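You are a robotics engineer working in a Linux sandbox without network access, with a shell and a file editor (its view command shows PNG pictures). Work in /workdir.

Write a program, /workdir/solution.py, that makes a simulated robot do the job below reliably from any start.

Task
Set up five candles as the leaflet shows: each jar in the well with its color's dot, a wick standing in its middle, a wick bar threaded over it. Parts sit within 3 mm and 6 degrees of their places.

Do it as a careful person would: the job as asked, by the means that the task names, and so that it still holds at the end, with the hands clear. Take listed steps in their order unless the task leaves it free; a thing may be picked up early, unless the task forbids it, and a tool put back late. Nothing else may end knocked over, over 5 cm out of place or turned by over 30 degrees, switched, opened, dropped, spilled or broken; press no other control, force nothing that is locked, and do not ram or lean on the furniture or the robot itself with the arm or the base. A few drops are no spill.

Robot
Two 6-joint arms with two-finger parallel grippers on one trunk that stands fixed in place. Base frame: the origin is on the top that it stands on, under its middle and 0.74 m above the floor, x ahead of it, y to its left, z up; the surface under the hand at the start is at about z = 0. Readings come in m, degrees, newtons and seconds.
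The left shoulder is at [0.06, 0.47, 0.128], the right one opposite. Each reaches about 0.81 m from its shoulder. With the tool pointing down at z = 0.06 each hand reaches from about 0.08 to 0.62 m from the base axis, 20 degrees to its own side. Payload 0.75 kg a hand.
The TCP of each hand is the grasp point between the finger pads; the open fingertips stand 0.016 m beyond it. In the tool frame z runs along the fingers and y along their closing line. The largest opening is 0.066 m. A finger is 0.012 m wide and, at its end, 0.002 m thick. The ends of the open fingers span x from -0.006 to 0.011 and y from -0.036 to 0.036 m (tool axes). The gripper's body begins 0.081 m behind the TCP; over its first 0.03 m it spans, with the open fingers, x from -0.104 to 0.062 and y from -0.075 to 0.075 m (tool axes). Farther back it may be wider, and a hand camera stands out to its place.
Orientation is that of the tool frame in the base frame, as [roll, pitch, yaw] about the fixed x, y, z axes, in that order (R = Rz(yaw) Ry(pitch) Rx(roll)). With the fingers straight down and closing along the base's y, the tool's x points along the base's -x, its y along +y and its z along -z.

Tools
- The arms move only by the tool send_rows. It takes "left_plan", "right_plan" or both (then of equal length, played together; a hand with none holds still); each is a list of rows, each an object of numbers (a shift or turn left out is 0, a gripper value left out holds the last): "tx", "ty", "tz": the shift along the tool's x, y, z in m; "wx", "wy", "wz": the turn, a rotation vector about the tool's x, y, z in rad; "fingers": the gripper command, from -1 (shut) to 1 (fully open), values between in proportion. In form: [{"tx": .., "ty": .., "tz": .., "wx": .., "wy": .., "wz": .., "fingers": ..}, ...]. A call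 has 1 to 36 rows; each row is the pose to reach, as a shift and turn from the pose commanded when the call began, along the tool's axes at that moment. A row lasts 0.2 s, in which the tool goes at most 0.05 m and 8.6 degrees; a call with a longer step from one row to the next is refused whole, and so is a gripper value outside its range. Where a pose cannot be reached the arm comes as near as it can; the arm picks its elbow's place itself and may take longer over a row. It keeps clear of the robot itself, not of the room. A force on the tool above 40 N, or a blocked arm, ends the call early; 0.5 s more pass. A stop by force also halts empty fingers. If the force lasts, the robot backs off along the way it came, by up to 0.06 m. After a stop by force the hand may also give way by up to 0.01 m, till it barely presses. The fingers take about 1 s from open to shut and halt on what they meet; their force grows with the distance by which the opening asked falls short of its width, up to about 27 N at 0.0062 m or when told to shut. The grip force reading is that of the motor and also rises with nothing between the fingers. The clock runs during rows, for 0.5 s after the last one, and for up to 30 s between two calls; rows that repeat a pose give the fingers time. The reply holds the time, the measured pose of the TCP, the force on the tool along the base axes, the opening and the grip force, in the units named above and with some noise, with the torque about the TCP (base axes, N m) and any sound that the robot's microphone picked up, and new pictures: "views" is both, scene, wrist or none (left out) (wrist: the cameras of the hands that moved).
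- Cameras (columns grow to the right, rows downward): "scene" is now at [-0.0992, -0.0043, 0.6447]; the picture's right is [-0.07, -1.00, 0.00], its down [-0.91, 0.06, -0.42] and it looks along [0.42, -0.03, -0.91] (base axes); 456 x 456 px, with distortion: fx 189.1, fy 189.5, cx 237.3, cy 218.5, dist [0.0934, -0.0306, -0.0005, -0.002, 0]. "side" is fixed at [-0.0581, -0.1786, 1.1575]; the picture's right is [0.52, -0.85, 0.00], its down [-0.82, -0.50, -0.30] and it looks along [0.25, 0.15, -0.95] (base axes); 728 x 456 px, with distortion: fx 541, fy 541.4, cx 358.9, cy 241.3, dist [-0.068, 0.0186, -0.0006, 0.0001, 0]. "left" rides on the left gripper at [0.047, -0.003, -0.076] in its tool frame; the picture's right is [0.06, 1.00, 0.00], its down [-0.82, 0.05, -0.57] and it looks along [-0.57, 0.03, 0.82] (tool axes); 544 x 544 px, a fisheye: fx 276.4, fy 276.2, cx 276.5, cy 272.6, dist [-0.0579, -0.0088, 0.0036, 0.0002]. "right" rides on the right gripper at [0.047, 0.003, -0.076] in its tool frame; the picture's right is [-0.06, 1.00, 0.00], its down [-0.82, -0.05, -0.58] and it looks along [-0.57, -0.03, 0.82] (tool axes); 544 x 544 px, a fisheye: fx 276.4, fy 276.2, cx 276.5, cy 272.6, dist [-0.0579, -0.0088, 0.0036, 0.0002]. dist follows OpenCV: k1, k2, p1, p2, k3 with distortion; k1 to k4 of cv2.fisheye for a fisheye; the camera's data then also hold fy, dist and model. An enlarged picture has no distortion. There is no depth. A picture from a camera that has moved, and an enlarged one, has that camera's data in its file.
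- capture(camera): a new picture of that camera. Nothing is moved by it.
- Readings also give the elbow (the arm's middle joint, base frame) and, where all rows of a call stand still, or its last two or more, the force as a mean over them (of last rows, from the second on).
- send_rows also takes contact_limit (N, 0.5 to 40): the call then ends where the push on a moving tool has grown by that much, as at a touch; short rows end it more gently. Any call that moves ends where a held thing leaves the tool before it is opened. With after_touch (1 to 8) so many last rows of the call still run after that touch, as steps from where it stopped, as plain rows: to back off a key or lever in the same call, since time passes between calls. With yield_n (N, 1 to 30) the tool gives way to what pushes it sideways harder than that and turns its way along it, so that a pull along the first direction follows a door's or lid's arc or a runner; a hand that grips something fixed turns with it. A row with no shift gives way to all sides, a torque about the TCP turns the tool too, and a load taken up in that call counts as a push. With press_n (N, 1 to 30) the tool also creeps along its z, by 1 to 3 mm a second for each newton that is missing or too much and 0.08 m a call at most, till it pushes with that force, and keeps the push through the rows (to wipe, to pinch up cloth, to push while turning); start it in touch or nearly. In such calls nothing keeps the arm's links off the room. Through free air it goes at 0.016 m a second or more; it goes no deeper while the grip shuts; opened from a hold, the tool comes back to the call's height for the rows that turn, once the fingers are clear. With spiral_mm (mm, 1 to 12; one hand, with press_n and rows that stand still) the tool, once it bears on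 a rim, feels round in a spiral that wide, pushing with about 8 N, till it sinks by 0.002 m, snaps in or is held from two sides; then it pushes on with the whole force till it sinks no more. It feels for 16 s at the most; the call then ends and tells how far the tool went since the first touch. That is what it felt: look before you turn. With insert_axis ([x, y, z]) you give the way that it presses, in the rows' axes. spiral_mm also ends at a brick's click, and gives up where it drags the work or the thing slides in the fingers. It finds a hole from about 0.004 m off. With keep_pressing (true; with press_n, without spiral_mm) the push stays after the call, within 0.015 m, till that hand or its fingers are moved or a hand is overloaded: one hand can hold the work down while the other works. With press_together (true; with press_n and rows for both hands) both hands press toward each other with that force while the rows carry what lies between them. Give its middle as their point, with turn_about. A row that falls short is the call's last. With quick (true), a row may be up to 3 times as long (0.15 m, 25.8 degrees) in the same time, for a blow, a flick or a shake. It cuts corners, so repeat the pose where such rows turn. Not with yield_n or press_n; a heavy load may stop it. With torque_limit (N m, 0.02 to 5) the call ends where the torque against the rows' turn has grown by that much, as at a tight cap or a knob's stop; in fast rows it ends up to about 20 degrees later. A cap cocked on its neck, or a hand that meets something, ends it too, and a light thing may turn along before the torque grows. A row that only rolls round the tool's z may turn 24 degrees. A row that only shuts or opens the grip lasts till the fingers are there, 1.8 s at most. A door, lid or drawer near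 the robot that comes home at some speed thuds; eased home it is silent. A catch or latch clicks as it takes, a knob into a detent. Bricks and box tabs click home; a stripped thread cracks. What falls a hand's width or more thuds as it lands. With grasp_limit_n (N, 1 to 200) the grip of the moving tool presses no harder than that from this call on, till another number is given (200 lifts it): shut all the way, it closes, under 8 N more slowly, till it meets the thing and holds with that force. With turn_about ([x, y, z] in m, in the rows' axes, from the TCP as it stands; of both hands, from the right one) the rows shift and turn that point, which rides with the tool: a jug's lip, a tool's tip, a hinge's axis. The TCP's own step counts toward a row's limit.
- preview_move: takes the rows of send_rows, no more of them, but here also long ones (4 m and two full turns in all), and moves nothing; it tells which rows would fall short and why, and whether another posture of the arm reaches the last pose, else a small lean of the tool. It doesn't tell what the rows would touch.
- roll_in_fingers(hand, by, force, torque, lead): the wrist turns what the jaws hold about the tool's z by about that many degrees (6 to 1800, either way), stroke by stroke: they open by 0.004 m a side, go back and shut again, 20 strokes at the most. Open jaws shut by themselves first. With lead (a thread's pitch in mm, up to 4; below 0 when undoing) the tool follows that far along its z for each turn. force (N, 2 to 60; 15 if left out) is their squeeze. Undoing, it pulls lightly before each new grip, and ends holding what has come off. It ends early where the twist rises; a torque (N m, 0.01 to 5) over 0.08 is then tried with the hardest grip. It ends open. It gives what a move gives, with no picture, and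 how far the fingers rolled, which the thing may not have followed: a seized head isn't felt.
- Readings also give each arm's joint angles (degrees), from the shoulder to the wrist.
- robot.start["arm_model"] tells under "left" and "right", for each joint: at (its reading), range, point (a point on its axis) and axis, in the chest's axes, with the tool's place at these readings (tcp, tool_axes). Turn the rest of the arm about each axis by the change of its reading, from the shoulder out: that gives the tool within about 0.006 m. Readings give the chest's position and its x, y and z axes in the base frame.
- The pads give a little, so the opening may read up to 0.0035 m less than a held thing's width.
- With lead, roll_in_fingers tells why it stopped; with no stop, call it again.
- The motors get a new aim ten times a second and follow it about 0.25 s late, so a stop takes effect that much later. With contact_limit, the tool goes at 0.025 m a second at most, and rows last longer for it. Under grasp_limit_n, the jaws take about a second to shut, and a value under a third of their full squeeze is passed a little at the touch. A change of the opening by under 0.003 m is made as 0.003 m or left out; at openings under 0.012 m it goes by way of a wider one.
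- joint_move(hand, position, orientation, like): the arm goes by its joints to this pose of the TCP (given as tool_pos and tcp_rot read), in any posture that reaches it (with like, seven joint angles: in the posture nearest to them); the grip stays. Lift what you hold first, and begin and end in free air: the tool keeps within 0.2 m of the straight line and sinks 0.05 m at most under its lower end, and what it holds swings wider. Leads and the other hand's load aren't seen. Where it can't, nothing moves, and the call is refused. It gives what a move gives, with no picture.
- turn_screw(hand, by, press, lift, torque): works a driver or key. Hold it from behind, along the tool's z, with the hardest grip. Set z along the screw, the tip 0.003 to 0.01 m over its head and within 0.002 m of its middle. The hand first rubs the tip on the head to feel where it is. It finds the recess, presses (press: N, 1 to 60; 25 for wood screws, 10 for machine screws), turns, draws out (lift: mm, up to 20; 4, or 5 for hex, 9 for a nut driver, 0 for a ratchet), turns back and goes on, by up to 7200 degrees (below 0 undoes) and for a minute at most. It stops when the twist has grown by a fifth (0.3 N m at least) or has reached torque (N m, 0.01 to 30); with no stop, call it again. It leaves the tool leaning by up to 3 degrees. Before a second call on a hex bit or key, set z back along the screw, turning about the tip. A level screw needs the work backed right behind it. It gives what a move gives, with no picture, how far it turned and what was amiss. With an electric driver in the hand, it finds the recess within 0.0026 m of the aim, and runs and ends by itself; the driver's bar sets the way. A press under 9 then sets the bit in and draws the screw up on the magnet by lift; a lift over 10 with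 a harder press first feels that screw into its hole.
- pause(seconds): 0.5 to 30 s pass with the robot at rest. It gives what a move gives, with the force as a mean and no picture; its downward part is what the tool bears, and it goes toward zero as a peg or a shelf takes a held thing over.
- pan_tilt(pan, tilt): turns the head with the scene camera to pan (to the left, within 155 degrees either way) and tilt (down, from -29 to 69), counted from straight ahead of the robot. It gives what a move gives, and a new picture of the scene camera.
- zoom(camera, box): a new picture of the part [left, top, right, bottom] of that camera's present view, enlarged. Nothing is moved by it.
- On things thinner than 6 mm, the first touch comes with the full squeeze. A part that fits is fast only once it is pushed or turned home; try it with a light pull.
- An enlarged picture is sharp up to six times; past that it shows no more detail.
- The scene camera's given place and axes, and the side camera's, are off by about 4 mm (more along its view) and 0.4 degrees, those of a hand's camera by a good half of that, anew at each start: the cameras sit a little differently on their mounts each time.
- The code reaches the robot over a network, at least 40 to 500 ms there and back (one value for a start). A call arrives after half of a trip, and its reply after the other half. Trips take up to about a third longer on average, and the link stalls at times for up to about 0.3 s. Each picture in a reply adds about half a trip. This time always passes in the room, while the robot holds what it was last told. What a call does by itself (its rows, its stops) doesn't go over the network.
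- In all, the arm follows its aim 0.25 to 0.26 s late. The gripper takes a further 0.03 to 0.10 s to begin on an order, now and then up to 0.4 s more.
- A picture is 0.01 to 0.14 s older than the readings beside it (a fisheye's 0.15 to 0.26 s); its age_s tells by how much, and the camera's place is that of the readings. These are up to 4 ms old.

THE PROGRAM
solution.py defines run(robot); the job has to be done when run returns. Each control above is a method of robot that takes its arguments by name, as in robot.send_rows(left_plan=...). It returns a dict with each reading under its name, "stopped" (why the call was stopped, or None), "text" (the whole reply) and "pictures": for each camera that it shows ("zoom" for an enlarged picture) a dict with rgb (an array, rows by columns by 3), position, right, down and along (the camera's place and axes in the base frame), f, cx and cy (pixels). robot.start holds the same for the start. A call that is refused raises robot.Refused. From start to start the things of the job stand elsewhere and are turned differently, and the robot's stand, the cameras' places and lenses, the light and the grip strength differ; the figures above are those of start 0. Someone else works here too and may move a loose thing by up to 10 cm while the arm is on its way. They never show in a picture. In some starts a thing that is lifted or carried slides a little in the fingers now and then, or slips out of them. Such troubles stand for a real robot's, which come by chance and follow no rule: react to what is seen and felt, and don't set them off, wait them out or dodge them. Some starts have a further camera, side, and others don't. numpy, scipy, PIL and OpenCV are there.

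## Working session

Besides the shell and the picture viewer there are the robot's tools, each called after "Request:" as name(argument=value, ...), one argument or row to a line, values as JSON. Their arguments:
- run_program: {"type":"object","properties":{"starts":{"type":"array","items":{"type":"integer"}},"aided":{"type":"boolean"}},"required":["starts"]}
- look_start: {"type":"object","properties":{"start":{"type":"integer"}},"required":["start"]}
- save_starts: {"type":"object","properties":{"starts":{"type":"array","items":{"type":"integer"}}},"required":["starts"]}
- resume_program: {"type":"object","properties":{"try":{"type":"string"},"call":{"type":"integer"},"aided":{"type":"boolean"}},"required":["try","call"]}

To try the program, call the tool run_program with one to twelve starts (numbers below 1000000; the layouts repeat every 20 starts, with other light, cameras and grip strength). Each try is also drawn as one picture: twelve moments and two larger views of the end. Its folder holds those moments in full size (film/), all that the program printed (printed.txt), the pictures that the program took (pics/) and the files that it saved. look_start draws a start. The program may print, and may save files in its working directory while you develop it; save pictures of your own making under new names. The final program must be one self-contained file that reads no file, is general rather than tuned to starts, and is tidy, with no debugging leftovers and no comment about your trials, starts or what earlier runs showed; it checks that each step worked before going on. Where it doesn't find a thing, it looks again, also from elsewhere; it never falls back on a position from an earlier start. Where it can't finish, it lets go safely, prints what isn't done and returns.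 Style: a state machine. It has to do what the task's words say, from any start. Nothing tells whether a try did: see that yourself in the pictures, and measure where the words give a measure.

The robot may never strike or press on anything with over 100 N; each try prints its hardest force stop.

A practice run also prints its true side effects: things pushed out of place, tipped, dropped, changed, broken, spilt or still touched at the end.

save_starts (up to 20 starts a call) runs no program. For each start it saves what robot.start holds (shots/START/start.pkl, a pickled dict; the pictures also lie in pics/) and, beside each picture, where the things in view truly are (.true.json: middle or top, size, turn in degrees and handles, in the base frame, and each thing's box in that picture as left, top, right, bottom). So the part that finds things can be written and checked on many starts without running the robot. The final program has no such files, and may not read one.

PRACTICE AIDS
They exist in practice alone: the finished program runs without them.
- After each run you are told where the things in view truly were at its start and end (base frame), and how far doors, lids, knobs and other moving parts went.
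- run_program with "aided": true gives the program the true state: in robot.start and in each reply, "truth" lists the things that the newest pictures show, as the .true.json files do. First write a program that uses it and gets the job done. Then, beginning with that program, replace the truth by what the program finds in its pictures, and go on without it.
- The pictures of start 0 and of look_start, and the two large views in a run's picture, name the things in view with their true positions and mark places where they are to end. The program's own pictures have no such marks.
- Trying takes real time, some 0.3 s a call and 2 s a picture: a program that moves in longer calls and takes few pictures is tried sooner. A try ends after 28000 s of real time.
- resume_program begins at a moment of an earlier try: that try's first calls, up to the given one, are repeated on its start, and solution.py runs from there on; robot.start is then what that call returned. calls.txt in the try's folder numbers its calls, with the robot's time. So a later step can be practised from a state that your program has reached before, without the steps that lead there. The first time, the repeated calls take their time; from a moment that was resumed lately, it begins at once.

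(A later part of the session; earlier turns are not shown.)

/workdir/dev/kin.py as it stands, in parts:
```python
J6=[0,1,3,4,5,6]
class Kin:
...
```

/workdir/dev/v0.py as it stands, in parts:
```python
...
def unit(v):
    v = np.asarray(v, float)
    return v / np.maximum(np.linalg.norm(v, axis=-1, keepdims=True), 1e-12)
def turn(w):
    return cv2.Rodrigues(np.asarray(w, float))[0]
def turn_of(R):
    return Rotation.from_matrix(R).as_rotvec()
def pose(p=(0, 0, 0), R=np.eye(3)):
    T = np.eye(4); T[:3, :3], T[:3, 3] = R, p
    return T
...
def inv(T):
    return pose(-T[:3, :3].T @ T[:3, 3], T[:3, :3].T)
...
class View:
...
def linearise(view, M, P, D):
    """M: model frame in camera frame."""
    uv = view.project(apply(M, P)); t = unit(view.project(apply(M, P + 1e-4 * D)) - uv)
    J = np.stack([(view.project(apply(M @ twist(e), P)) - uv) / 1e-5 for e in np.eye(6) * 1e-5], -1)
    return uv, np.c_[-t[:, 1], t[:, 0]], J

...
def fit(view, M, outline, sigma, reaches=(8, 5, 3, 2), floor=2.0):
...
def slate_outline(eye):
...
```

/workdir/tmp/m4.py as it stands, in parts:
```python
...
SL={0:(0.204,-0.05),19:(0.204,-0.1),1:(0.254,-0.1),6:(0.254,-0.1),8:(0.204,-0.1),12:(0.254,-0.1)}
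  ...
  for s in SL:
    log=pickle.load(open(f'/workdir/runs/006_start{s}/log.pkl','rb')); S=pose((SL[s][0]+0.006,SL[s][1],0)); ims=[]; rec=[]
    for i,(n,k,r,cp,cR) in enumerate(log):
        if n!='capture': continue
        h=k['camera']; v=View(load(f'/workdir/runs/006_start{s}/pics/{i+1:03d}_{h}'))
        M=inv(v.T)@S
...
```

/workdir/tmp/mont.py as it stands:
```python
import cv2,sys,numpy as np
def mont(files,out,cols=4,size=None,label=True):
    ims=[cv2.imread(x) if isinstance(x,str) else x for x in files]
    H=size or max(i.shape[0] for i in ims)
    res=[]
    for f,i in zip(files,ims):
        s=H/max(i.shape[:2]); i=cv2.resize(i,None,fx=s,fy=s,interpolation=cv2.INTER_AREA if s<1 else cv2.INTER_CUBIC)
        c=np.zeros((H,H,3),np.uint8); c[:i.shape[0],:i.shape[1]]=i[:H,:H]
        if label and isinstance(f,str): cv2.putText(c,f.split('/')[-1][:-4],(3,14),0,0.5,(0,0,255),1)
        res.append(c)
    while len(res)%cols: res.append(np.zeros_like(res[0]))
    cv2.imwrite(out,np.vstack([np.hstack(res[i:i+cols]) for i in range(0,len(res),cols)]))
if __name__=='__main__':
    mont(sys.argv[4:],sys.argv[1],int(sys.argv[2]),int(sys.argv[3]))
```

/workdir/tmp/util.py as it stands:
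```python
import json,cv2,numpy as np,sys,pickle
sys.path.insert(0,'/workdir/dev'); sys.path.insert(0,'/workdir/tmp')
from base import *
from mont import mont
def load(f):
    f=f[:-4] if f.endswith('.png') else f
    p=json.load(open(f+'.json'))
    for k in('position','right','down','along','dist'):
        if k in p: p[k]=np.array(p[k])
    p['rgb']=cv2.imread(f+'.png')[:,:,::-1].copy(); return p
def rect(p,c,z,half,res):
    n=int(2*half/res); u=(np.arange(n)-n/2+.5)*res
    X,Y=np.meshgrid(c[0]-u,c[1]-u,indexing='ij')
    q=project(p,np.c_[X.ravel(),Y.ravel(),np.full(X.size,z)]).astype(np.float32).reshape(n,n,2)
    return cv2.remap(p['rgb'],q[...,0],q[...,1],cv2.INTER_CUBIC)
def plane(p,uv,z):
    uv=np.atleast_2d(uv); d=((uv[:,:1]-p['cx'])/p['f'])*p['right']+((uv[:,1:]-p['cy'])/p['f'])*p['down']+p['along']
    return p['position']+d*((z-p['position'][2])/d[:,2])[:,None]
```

View /workdir/tmp/a.png

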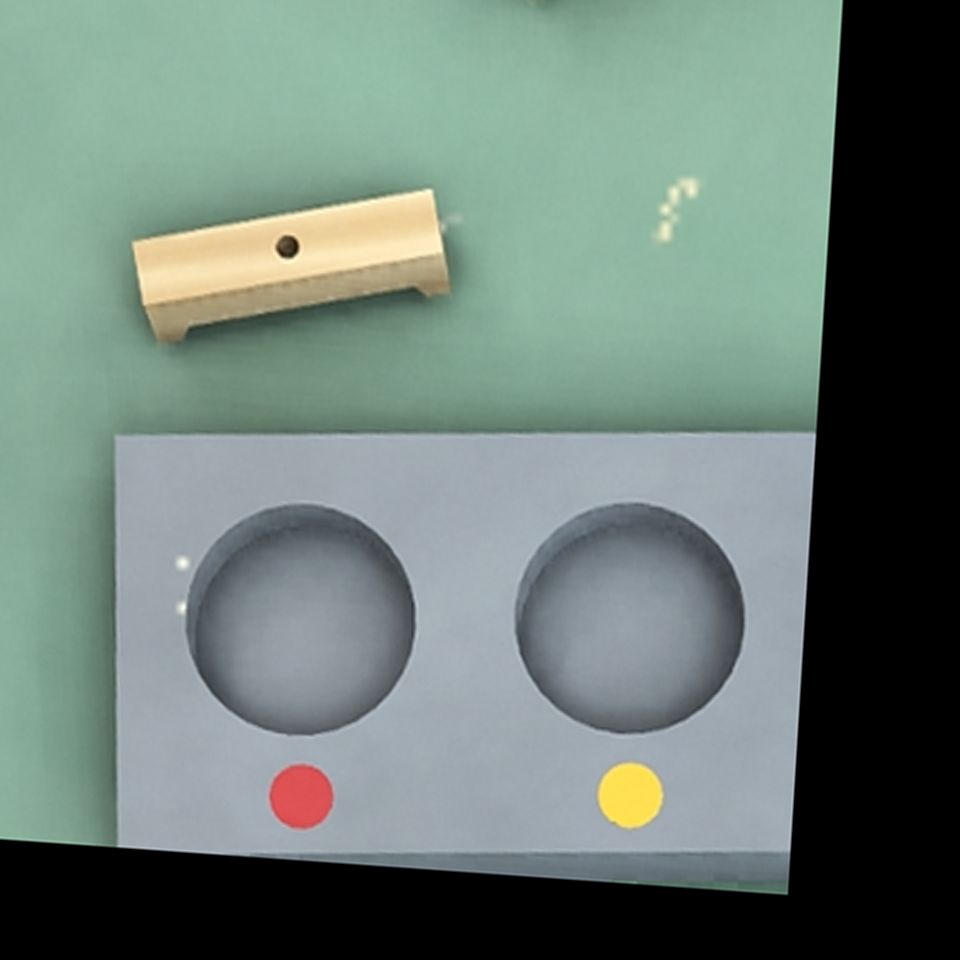

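```bash
cd /workdir/tmp; ls ../runs/006_start0/pics | head -20 | tr '\n' ' '; head -14 ../runs/006_start0/calls.txt; python3 - <<'E'
s=open('m4.py').read()
s=s.replace("ims=[]; rec=[]","ims=[]; rec=[]; import glob; files=[f for f in sorted(glob.glob(f'/workdir/runs/006_start{s}/pics/*.png')) if '000_' not in f and ('left' in f or 'right' in f)]")
s=s.replace("load(f'/workdir/runs/006_start{s}/pics/{i+1:03d}_{h}')","load(files.pop(0))")
open('m4.py','w').write(s)
E
time python3 m4.py
```

```text
000_left.json 000_left.png 000_right.json 000_right.png 000_scene.json 000_scene.png 000_side.json 000_side.png 008_scene.json 008_scene.png 009_zoom.json 009_zoom.png 013_right.json 013_right.png 015_right.json 015_right.png 019_right.json 019_right.png 022_right.json 022_right.png 1 0.8 s send_rows
2 3.5 s send_rows
3 4.3 s joint_move
4 5.7 s send_rows
5 6.9 s send_rows
6 7.7 s joint_move
7 8.8 s pan_tilt
8 8.9 s zoom
9 13.9 s send_rows
10 15.3 s send_rows
11 15.4 s capture
12 18.4 s send_rows
13 18.4 s capture
14 23.5 s send_rows
right 10 0.86 304 0.25 [ 2.05  2.18 -1.14] [ 0.05 -1.33  1.94]
right 12 0.81 355 0.26 [ 1.91  2.93 -0.59] [-0.25 -0.9   2.07]
right 15 1.0 487 0.19 [-4.34  0.81 -2.59] [-0.2  -1.61  2.15]
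right 17 1.0 301 0.23 [-3.13  1.66 -1.97] [-0.06 -1.74  1.89]
right 19 0.79 255 0.22 [-2.05  3.58 -0.56] [-0.2  -1.37  1.89]
right 21 0.86 425 0.23 [-0.49 -1.14 -2.  ] [ 0.18 -1.24  1.92]
right 23 0.72 278 0.3 [-1.76 -1.56 -0.45] [-0.29 -1.1   2.39]
right 25 1.0 506 0.2 [-3.57  0.27 -2.34] [-0.18 -1.5   2.06]
right 27 0.9 437 0.22 [ 0.5   0.65 -0.75] [ 0.01 -1.44  2.26]
right 29 0.68 299 0.24 [-0.14 -1.11 -0.99] [-0.52 -1.05  2.49]
right 31 0.84 422 0.2 [-3.55  1.76 -2.07] [ 0.09 -1.48  2.13]
right 33 0.6 261 0.29 [-1.41 -0.9  -0.59] [-0.05 -1.13  2.09]
right 36 1.0 159 0.2 [-2.49  2.93 -1.72] [-0.27 -1.21  2.38]
right 39 0.88 452 0.25 [ 0.09 -1.53 -1.36] [ 0.17 -0.79  2.17]
right 41 1.0 194 0.2 [-2.77  2.06 -2.08] [-0.09 -1.16  2.31]
right 43 1.0 276 0.17 [-2.97  1.14 -1.79] [-0.17 -1.33  2.06]
right 45 0.87 353 0.21 [-1.11  0.41 -0.39] [-0.24 -0.71  1.92]
right 47 1.0 368 0.18 [-3.3   0.09 -3.03] [-0.44 -1.43  2.39]
right 49 0.94 387 0.21 [-2.93 -0.79 -1.46] [-0.21 -1.56  2.06]
right 52 0.94 367 0.21 [-1.58  4.75 -0.49] [-0.25 -1.2   2.23]
right 54 0.9 401 0.25 [ 2.58  1.82 -0.81] [ 0.06 -1.08  2.17]
right 56 0.81 355 0.27 [ 1.96  3.34 -0.37] [-0.19 -0.87  1.97]
right 58 0.99 347 0.18 [-0.46  3.32  0.05] [-0.3  -1.55  2.34]
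right 61 0.93 454 0.21 [-3.48  3.81 -2.07] [-0.09 -1.35  1.88]
right 64 1.0 194 0.18 [-0.95  2.83 -0.28] [-0.37 -1.46  2.18]
right 66 0.95 461 0.23 [0.82 1.87 0.03] [-0.2  -1.46  2.16]
right 71 0.99 429 0.19 [-3.23 -0.47 -2.03] [-0.18 -1.44  2.22]
right 74 1.0 422 0.2 [-3.38 -0.34 -2.02] [-0.2  -1.38  2.22]
right 77 1.0 400 0.19 [-3.13 -0.58 -2.26] [-0.11 -1.28  2.25]
right 80 1.0 431 0.19 [-3.16 -0.26 -2.16] [-0.18 -1.42  2.18]
right 83 1.0 423 0.21 [-3.11 -0.31 -2.02] [-0.16 -1.36  2.21]
right 86 1.0 428 0.19 [-3.01 -0.31 -2.06] [-0.19 -1.39  2.21]
right 89 1.0 429 0.19 [-3.3  -0.21 -2.03] [-0.18 -1.38  2.21]
right 92 1.0 418 0.2 [-3.12 -0.35 -1.92] [-0.17 -1.35  2.22]
right 95 0.99 423 0.19 [-3.25 -0.29 -2.04] [-0.2  -1.39  2.22]
right 98 1.0 424 0.2 [-3.37 -0.43 -2.09] [-0.21 -1.4   2.23]
right 101 1.0 421 0.19 [-3.48 -0.45 -2.09] [-0.2  -1.39  2.22]
right 104 0.99 421 0.19 [-3.17 -0.34 -2.18] [-0.2  -1.37  2.23]
left 108 0.78 400 0.21 [-0.49  0.85  1.33] [ 1.37 -1.24 -0.72]
left 111 1.0 331 0.15 [ 2.27 -0.81  0.71] [ 1.16 -0.51 -0.84]
left 113 1.0 400 0.17 [-0.95  0.65  1.4 ] [ 1.53 -1.23 -0.69]
left 115 0.94 417 0.17 [-1.56 -0.08  4.47] [ 1.47 -0.92 -0.8 ]
left 117 0.97 432 0.16 [-1.3   0.67  4.23] [ 1.45 -0.97 -0.78]
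left 119 1.0 331 0.14 [ 0.68 -1.32  1.71] [ 1.38 -0.52 -0.81]
left 121 0.69 301 0.19 [-1.27 -1.38  3.97] [ 1.59 -0.8  -0.65]
left 123 0.87 445 0.17 [ 0.45 -0.55  0.92] [ 1.33 -0.86 -0.88]
left 126 1.0 304 0.18 [0.87 0.22 1.97] [ 1.16 -0.92 -0.71]
left 128 0.96 427 0.17 [-2.11 -3.27  4.1 ] [ 1.58 -0.87 -0.59]
left 130 0.82 400 0.18 [-1.64 -0.96  3.01] [ 1.51 -1.3  -0.74]
left 132 0.91 284 0.19 [ 0.79 -0.24  3.07] [ 1.33 -0.4  -0.96]
left 134 0.96 426 0.16 [-1.21 -2.18  4.32] [ 1.5  -0.85 -0.78]
left 136 0.7 306 0.18 [0.3  0.19 3.29] [ 1.22 -0.7  -0.99]
left 138 0.81 355 0.16 [-2.59  0.7   3.61] [ 1.67 -1.11 -0.7 ]
left 140 0.93 462 0.2 [ 0.21 -0.61  2.76] [ 1.44 -0.51 -0.94]
left 143 0.62 271 0.21 [-2.88  0.46  3.17] [ 1.53 -1.41 -0.84]
left 145 0.76 377 0.21 [-2.73 -0.86  2.54] [ 1.62 -1.38 -0.66]
left 147 0.83 391 0.21 [-0.5  -0.76  2.53] [ 1.41 -1.13 -0.79]
left 149 0.99 493 0.18 [-0.41  1.67  2.41] [ 1.28 -0.71 -1.07]
left 151 0.95 326 0.17 [2.14 1.29 1.24] [ 0.94 -0.6  -0.72]
left 154 0.69 239 0.22 [-1.52 -0.5   3.5 ] [ 1.62 -0.84 -0.65]
left 157 0.81 246 0.19 [ 0.99 -1.16  2.67] [ 1.27 -0.4  -0.67]
left 159 0.66 252 0.22 [-0.14  0.1   4.76] [ 1.34 -0.73 -0.83]
left 161 0.34 132 0.45 [ 6.74  1.64 -3.14] [-0.65  0.49 -3.29]
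left 163 0.53 240 0.24 [-0.37  0.05  3.6 ] [ 1.49 -0.85 -0.88]
left 168 1.0 349 0.17 [ 0.88 -0.77  1.85] [ 1.34 -0.54 -0.85]
left 171 1.0 349 0.19 [ 0.72 -0.86  1.74] [ 1.34 -0.56 -0.85]
left 174 1.0 326 0.17 [ 0.88 -0.84  1.62] [ 1.34 -0.49 -0.9 ]
left 177 1.0 349 0.17 [ 0.69 -0.96  1.97] [ 1.34 -0.55 -0.85]
left 180 1.0 349 0.18 [ 1.18 -0.67  1.6 ] [ 1.31 -0.47 -0.84]
left 183 1.0 350 0.18 [ 0.98 -0.84  1.93] [ 1.32 -0.53 -0.85]
left 186 1.0 353 0.15 [ 0.85 -0.74  1.77] [ 1.31 -0.56 -0.86]
left 189 1.0 349 0.17 [ 0.91 -0.83  1.7 ] [ 1.31 -0.54 -0.86]
left 192 1.0 349 0.17 [ 0.63 -0.67  1.75] [ 1.34 -0.6  -0.84]
left 195 1.0 349 0.17 [ 0.73 -0.78  1.78] [ 1.33 -0.57 -0.85]
left 198 1.0 349 0.17 [ 0.78 -1.    1.75] [ 1.32 -0.55 -0.85]
left 201 1.0 350 0.16 [ 0.61 -0.83  1.84] [ 1.34 -0.54 -0.85]
0 [0.34 0.53 0.6  0.62 0.66 0.68 0.69 0.69]
19 [0.51 0.61 0.65 0.66 0.67 0.69 0.69 0.72]
1 [0.63 0.64 0.64 0.67 0.72 0.73 0.76 0.77]
6 [0.62 0.64 0.7  0.7  0.72 0.73 0.75 0.76]
8 [0.43 0.52 0.55 0.61 0.64 0.65 0.69 0.7 ]
12 [0.46 0.59 0.61 0.69 0.7  0.71 0.71 0.72]
real	0m51.426s
user	0m49.859s
sys	0m3.907s
```

View /workdir/tmp/a.png

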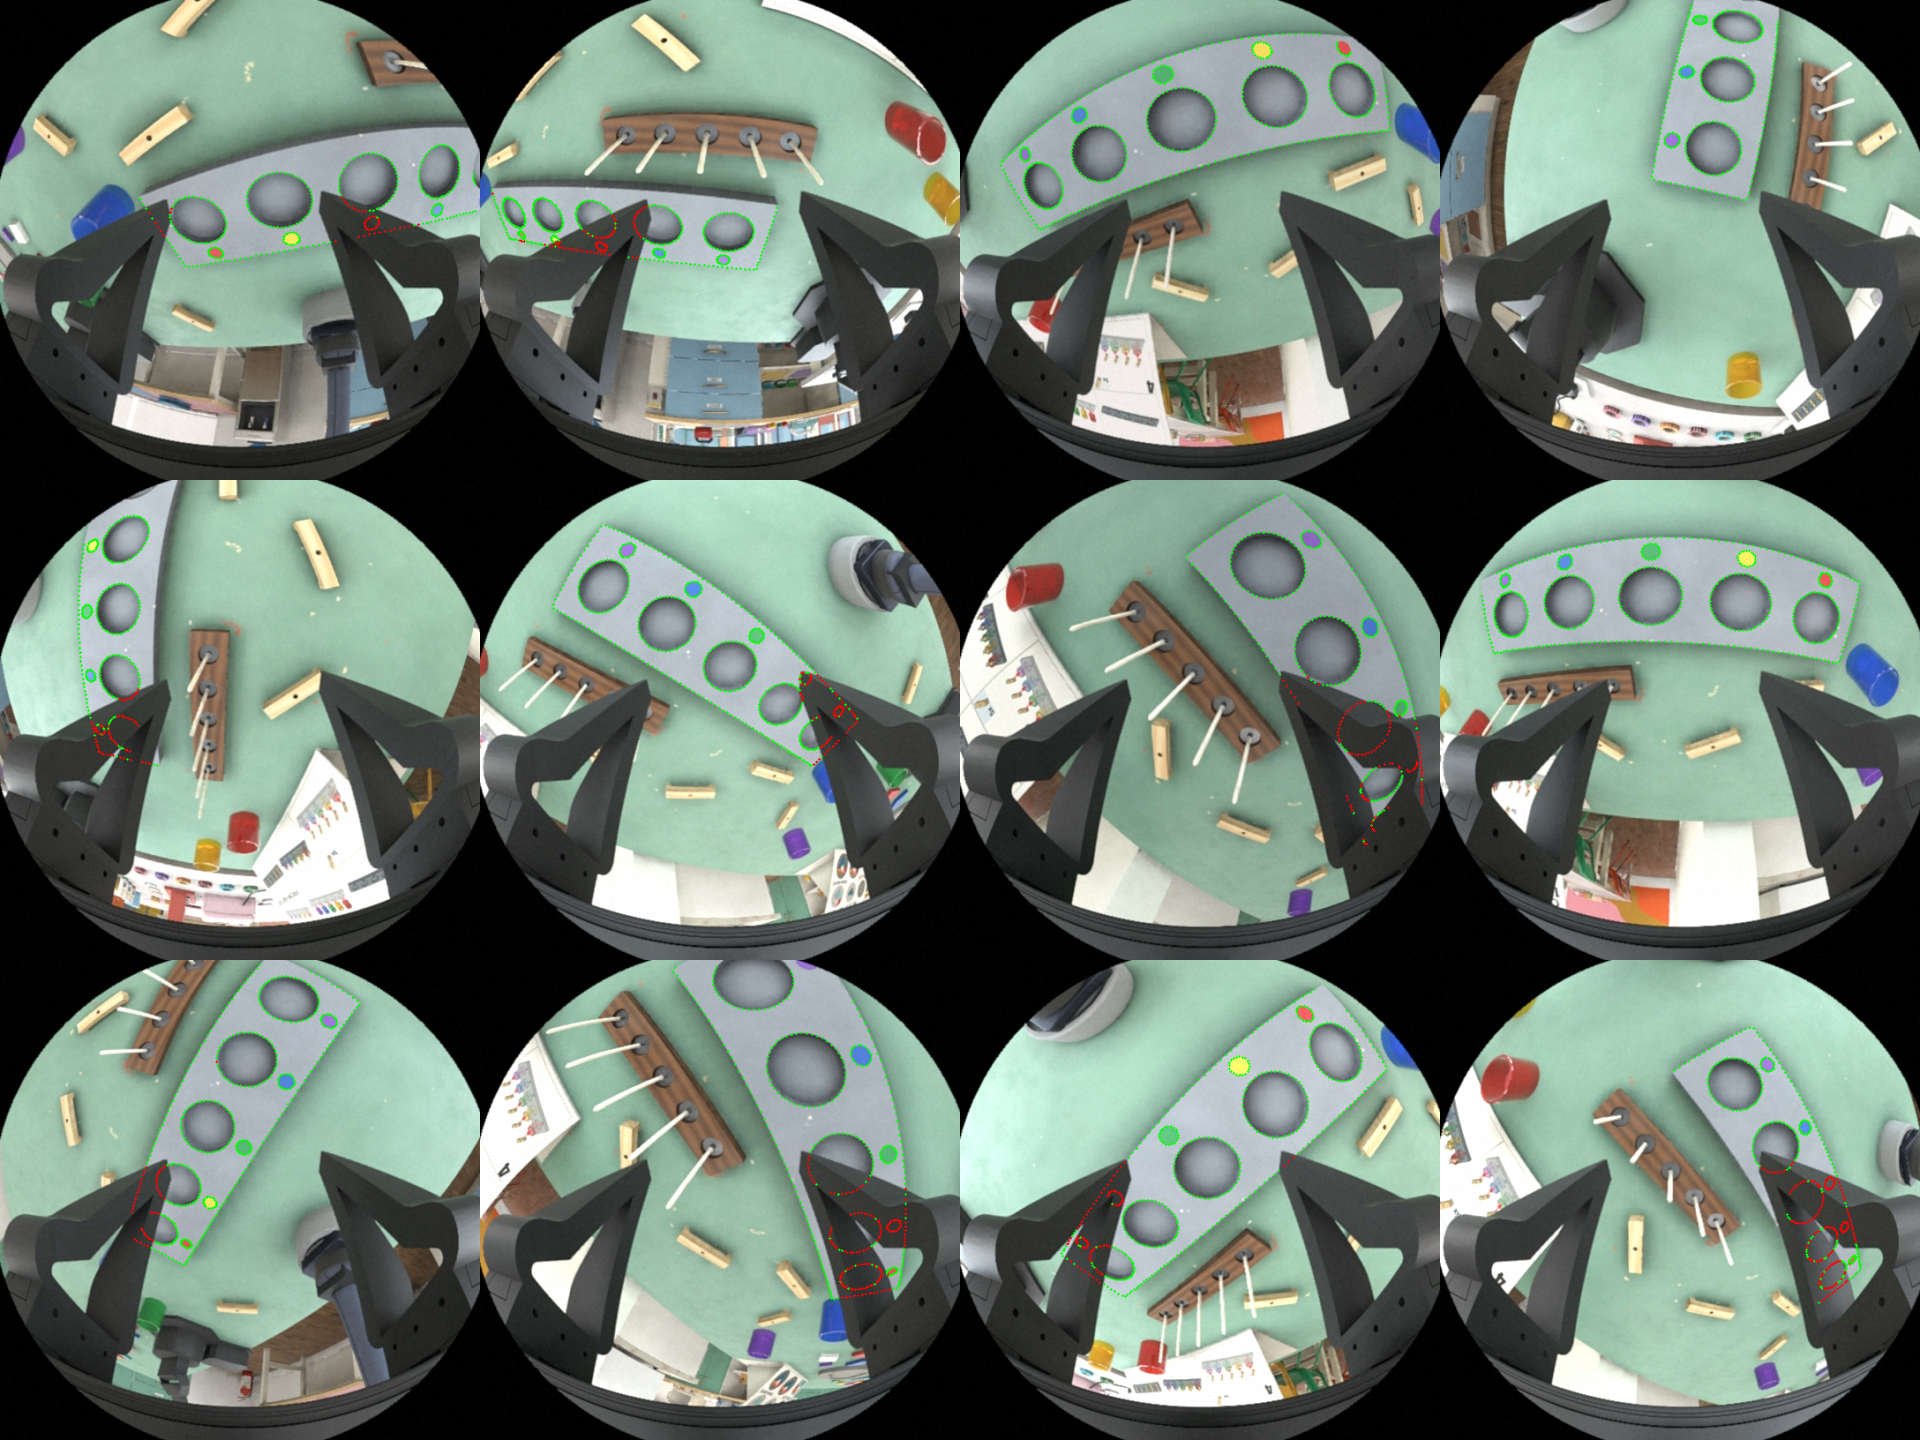

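```bash
cd /workdir/tmp; cat > m5.py <<'E'
from util import pickle,sys,Rot
from v0 import *
exec(open('/workdir/dev/kin.py').read().split('class Bot2')[0])
from scipy.optimize import least_squares
np.set_printoptions(precision=2,suppress=True,linewidth=200)
out=pickle.load(open('pnp.pkl','rb'))
def frames(K,q):
    R=np.eye(3); t=np.zeros(3); A=[];P=[]
    for i in range(6):
        a=R@K.ax[i]; p=R@K.pt[i]+t; A.append(a);P.append(p)
        Q=turn(a*(q[i]-K.q0[i])); R=Q@R; t=Q@(t-p)+p
    return np.array(A),np.array(P),pose(R@K.p0+t,R@K.R0)
for variant in ('off','off+flex','off+flex+base'):
 print(variant)
 for s in out:
  st=pickle.load(open(f'/workdir/shots/{s}/start.pkl','rb'))
  for h in('right','left'):
    K=Kin(st,h); rows=[];ys=[]; recs=[r for r in out[s] if r[0]==h and r[6]>0.55 and r[8]<0.33]
    for _,i,rp,r,Tr,Tt,q_,ng,rms in recs:
        q=np.radians(np.array(rp[h+'_joint angles'])[J6]); A,P,T=frames(K,q)
        c=Tr[:3,3]; y=np.r_[(Tt[:3,3]-c)*1000,np.degrees(turn_of(Tt[:3,:3]@Tr[:3,:3].T))]
        Jc=np.vstack([np.cross(A,c-P).T*1000*np.pi/180,A.T])
        Rt=T[:3,:3]; mount=np.block([[Rt,np.zeros((3,3))],[np.zeros((3,3)),Rt]])
        g=np.array([0,0,-1.]); hand=P[4]+0.08*Rt[:,2]
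        masses=[(0.8,(P[1]+P[2])/2,1),(0.9,(P[2]+P[4])/2,2),(1.0,hand,5)]
        tau=np.array([sum(m*A[j]@np.cross(x-P[j],g) for m,x,l in masses if l>=j) for j in range(6)])
        cols=[Jc,mount]
        if 'flex' in variant: cols.append((Jc*tau)[:,[1,2,3,4]])
        if 'base' in variant: cols.append(np.eye(6)[:,:3])
        rows.append(np.hstack(cols)); ys.append(y)
    W=np.tile([1/.2]*3+[1/.05]*3,len(rows)); X=np.vstack(rows); y=np.concatenate(ys)
    sig=np.r_[[2]*6,[2]*3,[.3]*3,[5]*4,[3]*3][:X.shape[1]]
    w=W.copy()
    for it in range(5):
        x=np.linalg.solve((X.T*w**2)@X+np.diag(1/sig**2),(X.T*w**2)@y); res=(y-X@x); w=W/np.sqrt(1+(res*W/3)**2)
    res=res.reshape(-1,6)
    print(s,h[0],len(rows),'rms',res.std(0),'off',x[:6],'cam',x[6:12],'rest',x[12:])
E
python3 m5.py
```

```text
off
0 r 38 rms [0.71 0.29 0.46 0.13 0.15 0.06] off [ 0.55  0.06  0.34 -1.22 -0.83 -1.36] cam [ 2.15  0.23 -1.03  0.   -0.14 -0.04] rest []
0 l 36 rms [0.67 0.34 0.73 0.15 0.13 0.09] off [ 0.34  0.5  -0.03 -1.27  0.35 -0.34] cam [-0.86 -1.66 -6.35 -0.06  0.22 -0.05] rest []
19 r 38 rms [1.01 0.57 0.25 0.06 0.13 0.04] off [ 1.3   0.04  0.06 -2.45 -1.13  3.15] cam [ 0.55 -1.09  2.07  0.05 -0.12  0.11] rest []
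19 l 37 rms [1.15 1.05 0.57 0.19 0.19 0.05] off [-1.33  0.51 -0.85  0.9   2.67 -1.25] cam [-3.55  0.73  4.48 -0.13 -0.34 -0.01] rest []
1 r 38 rms [1.02 0.87 0.45 0.09 0.18 0.04] off [ 1.33 -0.25  0.12 -1.65 -1.51  0.37] cam [ 1.66 -1.27  1.07  0.08 -0.16  0.01] rest []
1 l 38 rms [0.81 0.29 0.81 0.06 0.12 0.06] off [-0.82 -0.49  0.81  1.88 -0.02 -1.93] cam [ 3.55  0.24 -4.96 -0.28  0.19  0.01] rest []
6 r 38 rms [1.57 0.56 1.1  0.16 0.19 0.06] off [-2.12 -1.2   1.34  5.44 -0.37 -3.14] cam [-2.49  1.67  2.14 -0.19  0.11 -0.1 ] rest []
6 l 37 rms [0.95 0.41 0.5  0.06 0.23 0.07] off [ 0.52 -0.45  0.25 -0.45 -1.21 -0.11] cam [ 3.21  1.19 -1.02 -0.01 -0.1  -0.04] rest []
8 r 37 rms [0.8  0.33 0.33 0.07 0.18 0.04] off [-0.69 -0.02  0.05  1.09  0.75 -5.03] cam [ 2.45  0.14 -0.83 -0.12 -0.17 -0.14] rest []
8 l 35 rms [0.65 0.78 0.91 0.1  0.1  0.11] off [ 0.02  1.07 -0.48 -1.8   0.93  1.75] cam [-1.91 -2.69 -2.09 -0.04 -0.11  0.06] rest []
12 r 38 rms [0.92 0.48 0.75 0.13 0.15 0.08] off [-1.18 -0.85  0.25  3.1   0.25 -1.46] cam [ 0.59  3.41  0.21 -0.14 -0.11 -0.1 ] rest []
12 l 37 rms [1.32 0.67 1.35 0.08 0.18 0.13] off [-1.98 -1.86  1.49  6.34 -1.35  1.52] cam [ 3.32  1.85 -1.1  -0.21  0.29 -0.06] rest []
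off+flex
0 r 38 rms [0.76 0.29 0.48 0.11 0.13 0.07] off [ 0.55  0.03  0.05 -1.24 -0.83 -1.35] cam [ 2.11  0.26 -1.03 -0.01 -0.12 -0.04] rest [ 0.03  0.72 -6.92  0.21]
0 l 36 rms [0.59 0.27 0.72 0.11 0.17 0.08] off [ 0.34  0.34 -2.05 -1.26  0.32 -0.34] cam [-0.88 -1.65 -6.65 -0.05  0.21 -0.04] rest [ 0.22  4.82 -8.28 -1.54]
19 r 38 rms [1.02 0.57 0.25 0.06 0.13 0.04] off [ 1.31 -0.02 -0.06 -2.45 -1.12  3.15] cam [ 0.53 -1.08  2.14  0.04 -0.12  0.11] rest [ 0.07  0.29 -2.27 -1.35]
19 l 37 rms [1.12 1.16 0.36 0.19 0.19 0.05] off [-1.34  0.93 -0.7   0.9   2.62 -1.27] cam [-3.47  0.65  4.32 -0.14 -0.33 -0.03] rest [-0.51 -0.29  0.8  -6.61]
1 r 38 rms [0.99 0.92 0.29 0.12 0.17 0.03] off [ 1.34 -0.56  0.88 -1.64 -1.43  0.37] cam [ 1.64 -1.28  1.62  0.08 -0.17  0.01] rest [ 0.39 -1.95  0.16 -4.11]
1 l 38 rms [0.88 0.37 0.53 0.07 0.13 0.06] off [-0.82 -0.93  1.01  1.87  0.03 -1.92] cam [ 3.52  0.24 -4.72 -0.28  0.19  0.02] rest [ 0.53 -0.56 -1.47  2.84]
6 r 38 rms [1.65 0.58 0.68 0.14 0.21 0.06] off [-2.12 -1.62 -0.33  5.43 -0.32 -3.14] cam [-2.47  1.63  2.42 -0.21  0.12 -0.1 ] rest [ 0.56  3.86 -4.18 -2.66]
6 l 37 rms [0.95 0.42 0.41 0.07 0.23 0.07] off [ 0.52 -0.69  2.26 -0.46 -1.17 -0.1 ] cam [ 3.23  1.17 -0.74 -0.01 -0.08 -0.04] rest [ 0.27 -4.76  3.99  2.23]
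8 r 37 rms [0.84 0.3  0.31 0.06 0.16 0.05] off [-0.69 -0.09 -0.52  1.11  0.74 -5.03] cam [ 2.4   0.18 -0.91 -0.12 -0.19 -0.14] rest [ 0.09  1.45 -4.97 -1.28]
8 l 35 rms [0.62 0.69 0.94 0.09 0.12 0.1 ] off [ 0.02  1.02 -2.53 -1.8   0.84  1.75] cam [-1.97 -2.68 -2.66 -0.04 -0.13  0.05] rest [ 0.09  5.   -6.73 -1.15]
12 r 38 rms [0.96 0.49 0.71 0.09 0.16 0.08] off [-1.17 -0.95  0.67  3.1   0.24 -1.46] cam [ 0.56  3.42  0.31 -0.13 -0.12 -0.1 ] rest [ 0.13 -0.99  3.09 -5.3 ]
12 l 37 rms [1.32 0.7  1.   0.08 0.21 0.12] off [-1.98 -2.3   3.11  6.32 -1.28  1.51] cam [ 3.39  1.81 -0.75 -0.2   0.32 -0.07] rest [ 0.53 -3.93  5.82  0.93]
off+flex+base
0 r 38 rms [0.54 0.28 0.37 0.09 0.11 0.06] off [ 0.21 -0.57  0.27 -1.25 -0.52 -1.71] cam [ 2.16  0.16 -3.66 -0.02 -0.12 -0.02] rest [ 0.34  0.33 -8.32 -2.24 -1.64  2.46 -5.  ]
0 l 36 rms [0.37 0.35 0.7  0.09 0.11 0.08] off [-0.01 -0.03 -1.81 -1.29  0.11 -0.65] cam [-0.94 -1.77 -5.16 -0.04  0.22 -0.01] rest [ 0.34  5.41 -3.64 -2.81 -2.   -2.39  1.82]
19 r 38 rms [0.45 0.23 0.26 0.04 0.12 0.04] off [ 0.71 -0.18  0.23 -2.49 -1.05  2.6 ] cam [ 0.45 -1.05  0.51  0.06 -0.12  0.07] rest [ 0.19 -0.46 -0.93 -2.28 -4.1   2.13 -2.27]
19 l 37 rms [0.55 0.24 0.3  0.05 0.15 0.05] off [-0.26 -0.42  1.08  0.91  2.57 -0.15] cam [-3.34  0.96  4.81 -0.14 -0.35  0.01] rest [ 0.25 -2.6   1.2   0.06  9.36  0.57 -1.31]
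1 r 38 rms [0.53 0.18 0.27 0.03 0.14 0.04] off [ 0.61  0.02 -0.18 -1.68 -1.47 -0.34] cam [ 1.41 -0.97 -0.72  0.1  -0.15 -0.  ] rest [ 0.03 -0.13  0.22 -3.11 -5.75  0.78 -1.47]
1 l 38 rms [0.59 0.27 0.5  0.06 0.12 0.06] off [-0.78 -0.08 -0.23  1.88  0.09 -1.87] cam [ 3.63  0.27 -5.72 -0.28  0.18  0.03] rest [ 0.13  0.96 -3.4   0.88 -0.63  2.29  0.09]
6 r 38 rms [0.84 0.34 0.55 0.15 0.21 0.04] off [-1.85 -0.55 -0.16  5.46 -0.03 -2.9 ] cam [-2.41  1.69 -1.16 -0.18  0.1  -0.08] rest [ 0.16  0.9  -8.25 -3.37 -0.29 -4.71 -3.46]
6 l 37 rms [0.9  0.25 0.4  0.07 0.23 0.06] off [ 0.21 -0.53  1.65 -0.47 -1.07 -0.4 ] cam [ 3.14  1.19 -1.26 -0.02 -0.07 -0.03] rest [ 0.17 -3.78  3.97  0.51 -2.64 -0.66 -0.83]
8 r 37 rms [0.64 0.25 0.29 0.06 0.14 0.04] off [-0.48 -0.24 -0.24  1.13  0.98 -4.83] cam [ 2.44  0.03 -3.36 -0.13 -0.2  -0.13] rest [ 0.2   0.4  -7.1  -3.24  1.51 -0.57 -3.82]
8 l 35 rms [0.38 0.36 0.88 0.1  0.12 0.08] off [ 0.19 -0.   -1.91 -1.8   0.45  1.83] cam [-2.07 -2.79 -0.51 -0.03 -0.13 -0.02] rest [ 0.39  6.3  -3.81 -1.19  2.9  -2.93  1.96]
12 r 38 rms [0.57 0.31 0.67 0.07 0.14 0.07] off [-0.8  -0.43  0.25  3.12  0.47 -1.11] cam [ 0.61  3.4  -1.97 -0.12 -0.11 -0.08] rest [-0.06 -1.48 -0.19 -6.41  1.65 -3.25 -2.74]
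12 l 37 rms [0.86 0.31 0.55 0.07 0.18 0.11] off [-1.83 -0.72  0.81  6.32 -1.02  1.66] cam [ 3.54  2.04 -2.96 -0.21  0.31 -0.08] rest [-0.01 -1.87  1.58 -1.32 -1.15  5.2  -0.29]
```

```bash
cd /workdir/tmp; cat > m6.py <<'E'
from util import pickle,sys,Rot
from v0 import *
exec(open('/workdir/dev/kin.py').read().split('class Bot2')[0])
exec('def frames'+open('m5.py').read().split('def frames')[1].split('for variant')[0])
np.set_printoptions(precision=2,suppress=True,linewidth=220)
out=pickle.load(open('pnp.pkl','rb'))
data={}
for s in out:
  st=pickle.load(open(f'/workdir/shots/{s}/start.pkl','rb'))
  for h in('right','left'):
    K=Kin(st,h); L=[]
    for _,i,rp,r,Tr,Tt,q_,ng,rms in [r for r in out[s] if r[0]==h and r[6]>0.55 and r[8]<0.33][:-9]:
        q=np.radians(np.array(rp[h+'_joint angles'])[J6]); A,P,T=frames(K,q)
        c=Tr[:3,3]; y=np.r_[(Tt[:3,3]-c)*1000,np.degrees(turn_of(Tt[:3,:3]@Tr[:3,:3].T))]
        Jc=np.vstack([np.cross(A,c-P).T*1000*np.pi/180,A.T])
        Rt=T[:3,:3]; mount=np.block([[Rt,np.zeros((3,3))],[np.zeros((3,3)),Rt]])
        g=np.array([0,0,-1.]); hand=P[4]+0.08*Rt[:,2]-0.02*Rt[:,0]
        masses=[(0.8,(P[1]+P[2])/2,1),(0.9,(P[2]+P[4])/2,2),(1.0,hand,5)]
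        tau=np.array([sum(m*A[j]@np.cross(x-P[j],g) for m,x,l in masses if l>=j) for j in range(6)])
        L.append(dict(q=q,y=y,J=Jc,mount=mount,tau=tau,T=T,A=A,P=P,c=c))
    data[s,h]=L
def run(name,extra,sig2,show=False):
  tot=[]
  for key,L in data.items():
    X=np.vstack([np.hstack([d['J'],d['mount']]+extra(d)) for d in L]); y=np.concatenate([d['y'] for d in L])
    W=np.tile([1/.2]*3+[1/.05]*3,len(L)); sig=np.r_[[3]*6,[2.5]*3,[.3]*3,sig2]
    w=W.copy()
    for it in range(5):
        x=np.linalg.solve((X.T*w**2)@X+np.diag(1/sig**2),(X.T*w**2)@y); res=(y-X@x); w=W/np.sqrt(1+(res*W/3)**2)
    res=res.reshape(-1,6); tot.append(res)
    if show: print(key,res.std(0),'off',x[:6],'cam',x[6:12],'rest',x[12:])
  print(name,np.vstack(tot).std(0))
  return tot
if __name__=='__main__':
  run('plain',lambda d:[],[])
  run('gain',lambda d:[d['J']*(d['q']-[1,.2,1.5,0,1.4,0])],[2]*6)
  run('sincos',lambda d:[d['J']*np.sin(d['q']),d['J']*np.cos(d['q'])],[2]*12)
  run('sign tau',lambda d:[(d['J']*np.tanh(d['tau']/0.003))[:,3:]],[2]*3)
  run('tau',lambda d:[(d['J']*d['tau'])[:,1:]],[5,5,30,30,30])
  run('6only',lambda d:[d['J'][:,5:]*np.sin(d['q'][5]),d['J'][:,5:]*np.cos(d['q'][5])],[2]*2)
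  def geo(d):
    c=[]
    for j in range(6):
        a=d['A'][j]; u=unit(np.cross(a,d['A'][j+1] if j not in (1,5) else (d['P'][2]-d['P'][1] if j==1 else d['T'][:3,0]))); v=np.cross(a,u)
        for e in (u,v): c.append(np.r_[np.cross(e,d['c']-d['P'][j])*1000*np.pi/180,e])
    return [np.array(c).T]
  run('axis tilt',geo,[.5]*12,True)
  run('axis tilt+base',lambda d:geo(d)+[np.eye(6)[:,:3]],[.5]*12+[2]*3)
  run('cam radial',lambda d:[np.r_[d['c']-[0.2,-.1,0.018],0,0,0][:,None]],[20])
E
python3 m6.py
```

```text
plain [1.18 0.67 0.85 0.13 0.19 0.08]
gain [1.08 0.63 0.66 0.12 0.2  0.09]
sincos [1.07 0.6  0.65 0.12 0.2  0.09]
sign tau [1.19 0.67 0.84 0.12 0.19 0.08]
tau [1.21 0.71 0.69 0.12 0.19 0.08]
6only [1.18 0.67 0.85 0.13 0.19 0.07]
(0, 'right') [0.6  0.47 0.43 0.13 0.17 0.05] off [ 0.18 -0.99  0.48 -0.8  -0.97 -1.52] cam [ 2.15  0.23 -0.94  0.   -0.05 -0.03] rest [ 0.54 -0.9   0.04 -0.14  0.11  0.02  0.26 -0.17 -0.01  0.04 -0.07  0.01]
(0, 'left') [0.52 0.26 0.76 0.1  0.11 0.05] off [-0.16 -1.09  0.12 -0.62 -0.22 -0.48] cam [-0.72 -1.65 -6.4   0.05  0.04  0.02] rest [ 0.66 -1.38  0.17  0.05  0.23  0.02  0.48 -0.68 -0.09  0.01 -0.16  0.12]
(19, 'right') [0.7  0.74 0.29 0.06 0.14 0.05] off [ 0.9   0.31  0.13 -2.24 -0.86  2.96] cam [ 0.45 -1.2   2.17 -0.    0.    0.04] rest [ 0.48  0.28  0.07 -0.14 -0.13  0.06  0.04  0.36 -0.18 -0.08 -0.12 -0.05]
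(19, 'left') [0.6  1.24 0.39 0.1  0.14 0.05] off [-0.56 -2.44 -0.34  0.07  2.53 -0.56] cam [-3.54  0.38  5.2  -0.05  0.07 -0.03] rest [-1.42 -2.46  0.16 -0.3  -0.   -0.   -0.05 -0.11  0.29  0.02  0.45  0.11]
(1, 'right') [0.54 0.99 0.29 0.05 0.17 0.06] off [ 0.84  1.7  -0.14 -1.24 -1.41 -0.21] cam [ 1.34 -1.07  0.59  0.04 -0.03 -0.01] rest [ 0.81  1.7   0.2   0.01 -0.32  0.03 -0.27  0.09 -0.25  0.01 -0.1  -0.07]
(1, 'left') [0.77 0.21 0.52 0.06 0.15 0.05] off [-0.79  2.93  0.21  2.05  0.25 -1.81] cam [ 3.58  0.28 -5.68 -0.11 -0.01  0.  ] rest [ 0.19  2.89  0.02  0.03  0.4  -0.06  0.42  0.2   0.04  0.05 -0.21  0.2 ]
(6, 'right') [1.56 0.48 0.63 0.14 0.24 0.04] off [-1.73  3.47  0.53  5.47 -0.51 -3.21] cam [-2.55  1.73  0.83 -0.02  0.06 -0.04] rest [ 0.05  4.02  0.15  0.31  0.17 -0.15  0.05 -0.29  0.11  0.08  0.09  0.15]
(6, 'left') [1.01 0.44 0.48 0.08 0.26 0.06] off [ 0.29  0.48  0.1  -0.59 -1.27 -0.26] cam [ 3.21  1.12 -1.77 -0.01  0.01 -0.03] rest [ 0.13  0.8  -0.04  0.13 -0.29  0.02 -0.36 -0.08 -0.19  0.01  0.14 -0.01]
(8, 'right') [0.85 0.33 0.35 0.08 0.21 0.05] off [-0.56  0.36  0.    1.14  0.54 -4.83] cam [ 2.43  0.1  -1.42 -0.02 -0.06 -0.08] rest [-0.05  0.32  0.   -0.07  0.25 -0.03  0.21 -0.21  0.14  0.13 -0.1   0.09]
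(8, 'left') [0.54 0.56 0.91 0.09 0.12 0.1 ] off [-0.65 -2.02 -0.2  -1.2  -0.11  1.61] cam [-1.84 -2.67 -2.22 -0.06 -0.08  0.03] rest [ 0.42 -2.66  0.37  0.13  0.08  0.03  0.45 -1.23 -0.01 -0.04  0.07  0.  ]
(12, 'right') [0.96 0.32 0.68 0.09 0.15 0.04] off [-0.92  0.9  -0.11  2.37 -0.07 -1.22] cam [ 0.48  3.34 -0.68 -0.03 -0.02 -0.06] rest [-0.79  1.49 -0.03  0.12 -0.56 -0.06 -0.6  -0.41  0.03  0.03 -0.08  0.08]
(12, 'left') [1.18 0.38 0.68 0.08 0.19 0.09] off [-1.55  4.38  0.5   5.6  -0.37  1.51] cam [ 3.23  1.93 -2.04 -0.07  0.03 -0.04] rest [-0.3   5.28 -0.13 -0.15 -0.09 -0.15 -0.42  0.95 -0.29 -0.04 -0.25  0.13]
axis tilt [0.88 0.62 0.57 0.09 0.18 0.06]
axis tilt+base [0.67 0.26 0.55 0.09 0.18 0.04]
cam radial [1.16 0.68 0.83 0.13 0.19 0.08]
```

```bash
cd /workdir/tmp; cat > m7.py <<'E'
from util import pickle,sys,Rot,load
from v0 import *
from m4 import SL
import glob
np.set_printoptions(precision=3,suppress=True,linewidth=220)
out=pickle.load(open('pnp.pkl','rb'))
for s in out:
  files=[f for f in sorted(glob.glob(f'/workdir/runs/006_start{s}/pics/*.png')) if '000_' not in f and ('left' in f or 'right' in f)]
  S=pose((SL[s][0]+0.006,SL[s][1],0))
  for h in('right','left'):
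    H=np.zeros((15,15)); g=np.zeros(15); r2=[];keep=[]
    for f,rec in list(zip(files,out[s])):
        if rec[0]!=h or rec[6]<.55 or rec[8]>.33: continue
        v=View(load(f)); M=inv(rec[5])@S
        M,q,C,(uv,n,res,good,ok)=fit(v,M,slate_outline,[.02]*3+[.1]*3,(2,2))
        P,D=slate_outline(inv(M)[:3,3])
        if len(P)!=len(uv): continue
        _,_,J=linearise(v,M,P,D); A=np.einsum('ni,nij->nj',n,J)
        idx=np.arange(len(P)); well=(idx<340)&(idx%68<48); dot=(idx<340)&~well; rad=np.c_[D[:,1],-D[:,0],D[:,2]]
        def d3(mask,dirs): return (A[:,:3]*dirs).sum(1)*mask*1e-3
        ex=np.tile([1.,0,0],(len(P),1)); ey=np.tile([0,1.,0],(len(P),1)); ez=np.tile([0,0,1.],(len(P),1)); edge=idx>=340
        rr=uv-v.c; rn=(rr*n).sum(1); r=np.linalg.norm(rr,axis=1)/276
        B=np.c_[d3(well,rad),d3(dot,rad),d3(dot,ex),d3(dot,ez),d3(edge&(P[:,0]<-.0579),ex),d3(edge&(P[:,0]>.0459),ex),d3(edge&(np.abs(P[:,1])>.2099),ey*np.sign(P[:,1:2])),d3(edge,ez),n[:,0],n[:,1],rn/276,rn/276*r**2,rn/276*r**4,rr[:,0]*n[:,0]/276,d3(well,ez)*0]
        A,B,res=A[good],B[good],res[good]; Q=np.linalg.qr(A)[0]; B=B-Q@(Q.T@B); res=res-Q@(Q.T@res)
        H+=B.T@B; g+=B.T@res; keep.append((B,res))
    x=np.linalg.solve(H+1e-3*np.eye(15),g)
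    print(s,h[0],'wr,dr,dx,dz',x[:4],'near,far,end,ez',x[4:8],'cx,cy',x[8:10],'f,k1,k2,asp',x[10:14],np.concatenate([r for B,r in keep]).std().round(3),np.concatenate([r-B@x for B,r in keep]).std().round(3))
E
python3 m7.py
```

```text
0 r wr,dr,dx,dz [-0.119 -0.158 -0.018  0.333] near,far,end,ez [-0.067  0.076  0.07   0.17 ] cx,cy [ 0.577 -0.276] f,k1,k2,asp [ 0.015 -0.728  0.373  0.327] 0.19 0.151
0 l wr,dr,dx,dz [-0.077 -0.102 -0.025  0.115] near,far,end,ez [-0.01   0.096  0.046 -0.011] cx,cy [0.744 0.384] f,k1,k2,asp [ 0.116 -0.267  0.158  0.224] 0.169 0.152
19 r wr,dr,dx,dz [-0.087 -0.109 -0.005  0.201] near,far,end,ez [-0.04   0.087  0.085  0.013] cx,cy [ 0.649 -0.035] f,k1,k2,asp [ 0.438 -0.398 -0.016  0.142] 0.16 0.137
19 l wr,dr,dx,dz [-0.075 -0.143 -0.027  0.198] near,far,end,ez [0.006 0.091 0.042 0.107] cx,cy [0.142 0.001] f,k1,k2,asp [-1.422  0.709 -0.217  0.528] 0.177 0.159
1 r wr,dr,dx,dz [-0.089 -0.142  0.019  0.262] near,far,end,ez [-0.042  0.081  0.064  0.007] cx,cy [ 0.605 -0.072] f,k1,k2,asp [ 0.308 -0.203 -0.188  0.136] 0.164 0.139
1 l wr,dr,dx,dz [-0.093 -0.149  0.005  0.212] near,far,end,ez [-0.049  0.093  0.066  0.018] cx,cy [ 0.242 -0.041] f,k1,k2,asp [-0.587  0.122 -0.087  0.395] 0.175 0.155
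6 r wr,dr,dx,dz [-0.183 -0.208 -0.021  0.364] near,far,end,ez [-0.126  0.142  0.132  0.062] cx,cy [ 0.512 -0.064] f,k1,k2,asp [ 0.557 -0.449 -0.199  0.087] 0.222 0.164
6 l wr,dr,dx,dz [-0.206 -0.247 -0.033  0.377] near,far,end,ez [-0.124  0.113  0.107  0.131] cx,cy [0.271 0.036] f,k1,k2,asp [-0.477 -0.152  0.052  0.402] 0.23 0.166
8 r wr,dr,dx,dz [-0.197 -0.23  -0.03   0.353] near,far,end,ez [-0.11   0.147  0.12   0.099] cx,cy [ 0.444 -0.218] f,k1,k2,asp [ 0.378 -0.521  0.027  0.198] 0.226 0.156
8 l wr,dr,dx,dz [-0.062 -0.094 -0.047  0.133] near,far,end,ez [-0.034  0.085  0.046  0.01 ] cx,cy [ 0.09  -0.109] f,k1,k2,asp [-0.744  0.376 -0.224  0.416] 0.19 0.18
12 r wr,dr,dx,dz [-0.078 -0.127  0.013  0.241] near,far,end,ez [-0.047  0.123  0.094 -0.035] cx,cy [ 0.675 -0.023] f,k1,k2,asp [ 0.404 -0.444 -0.019  0.161] 0.163 0.141
12 l wr,dr,dx,dz [-0.171 -0.216 -0.003  0.236] near,far,end,ez [-0.101  0.123  0.088  0.136] cx,cy [ 0.281 -0.151] f,k1,k2,asp [-0.588 -0.197  0.154  0.417] 0.219 0.175
```

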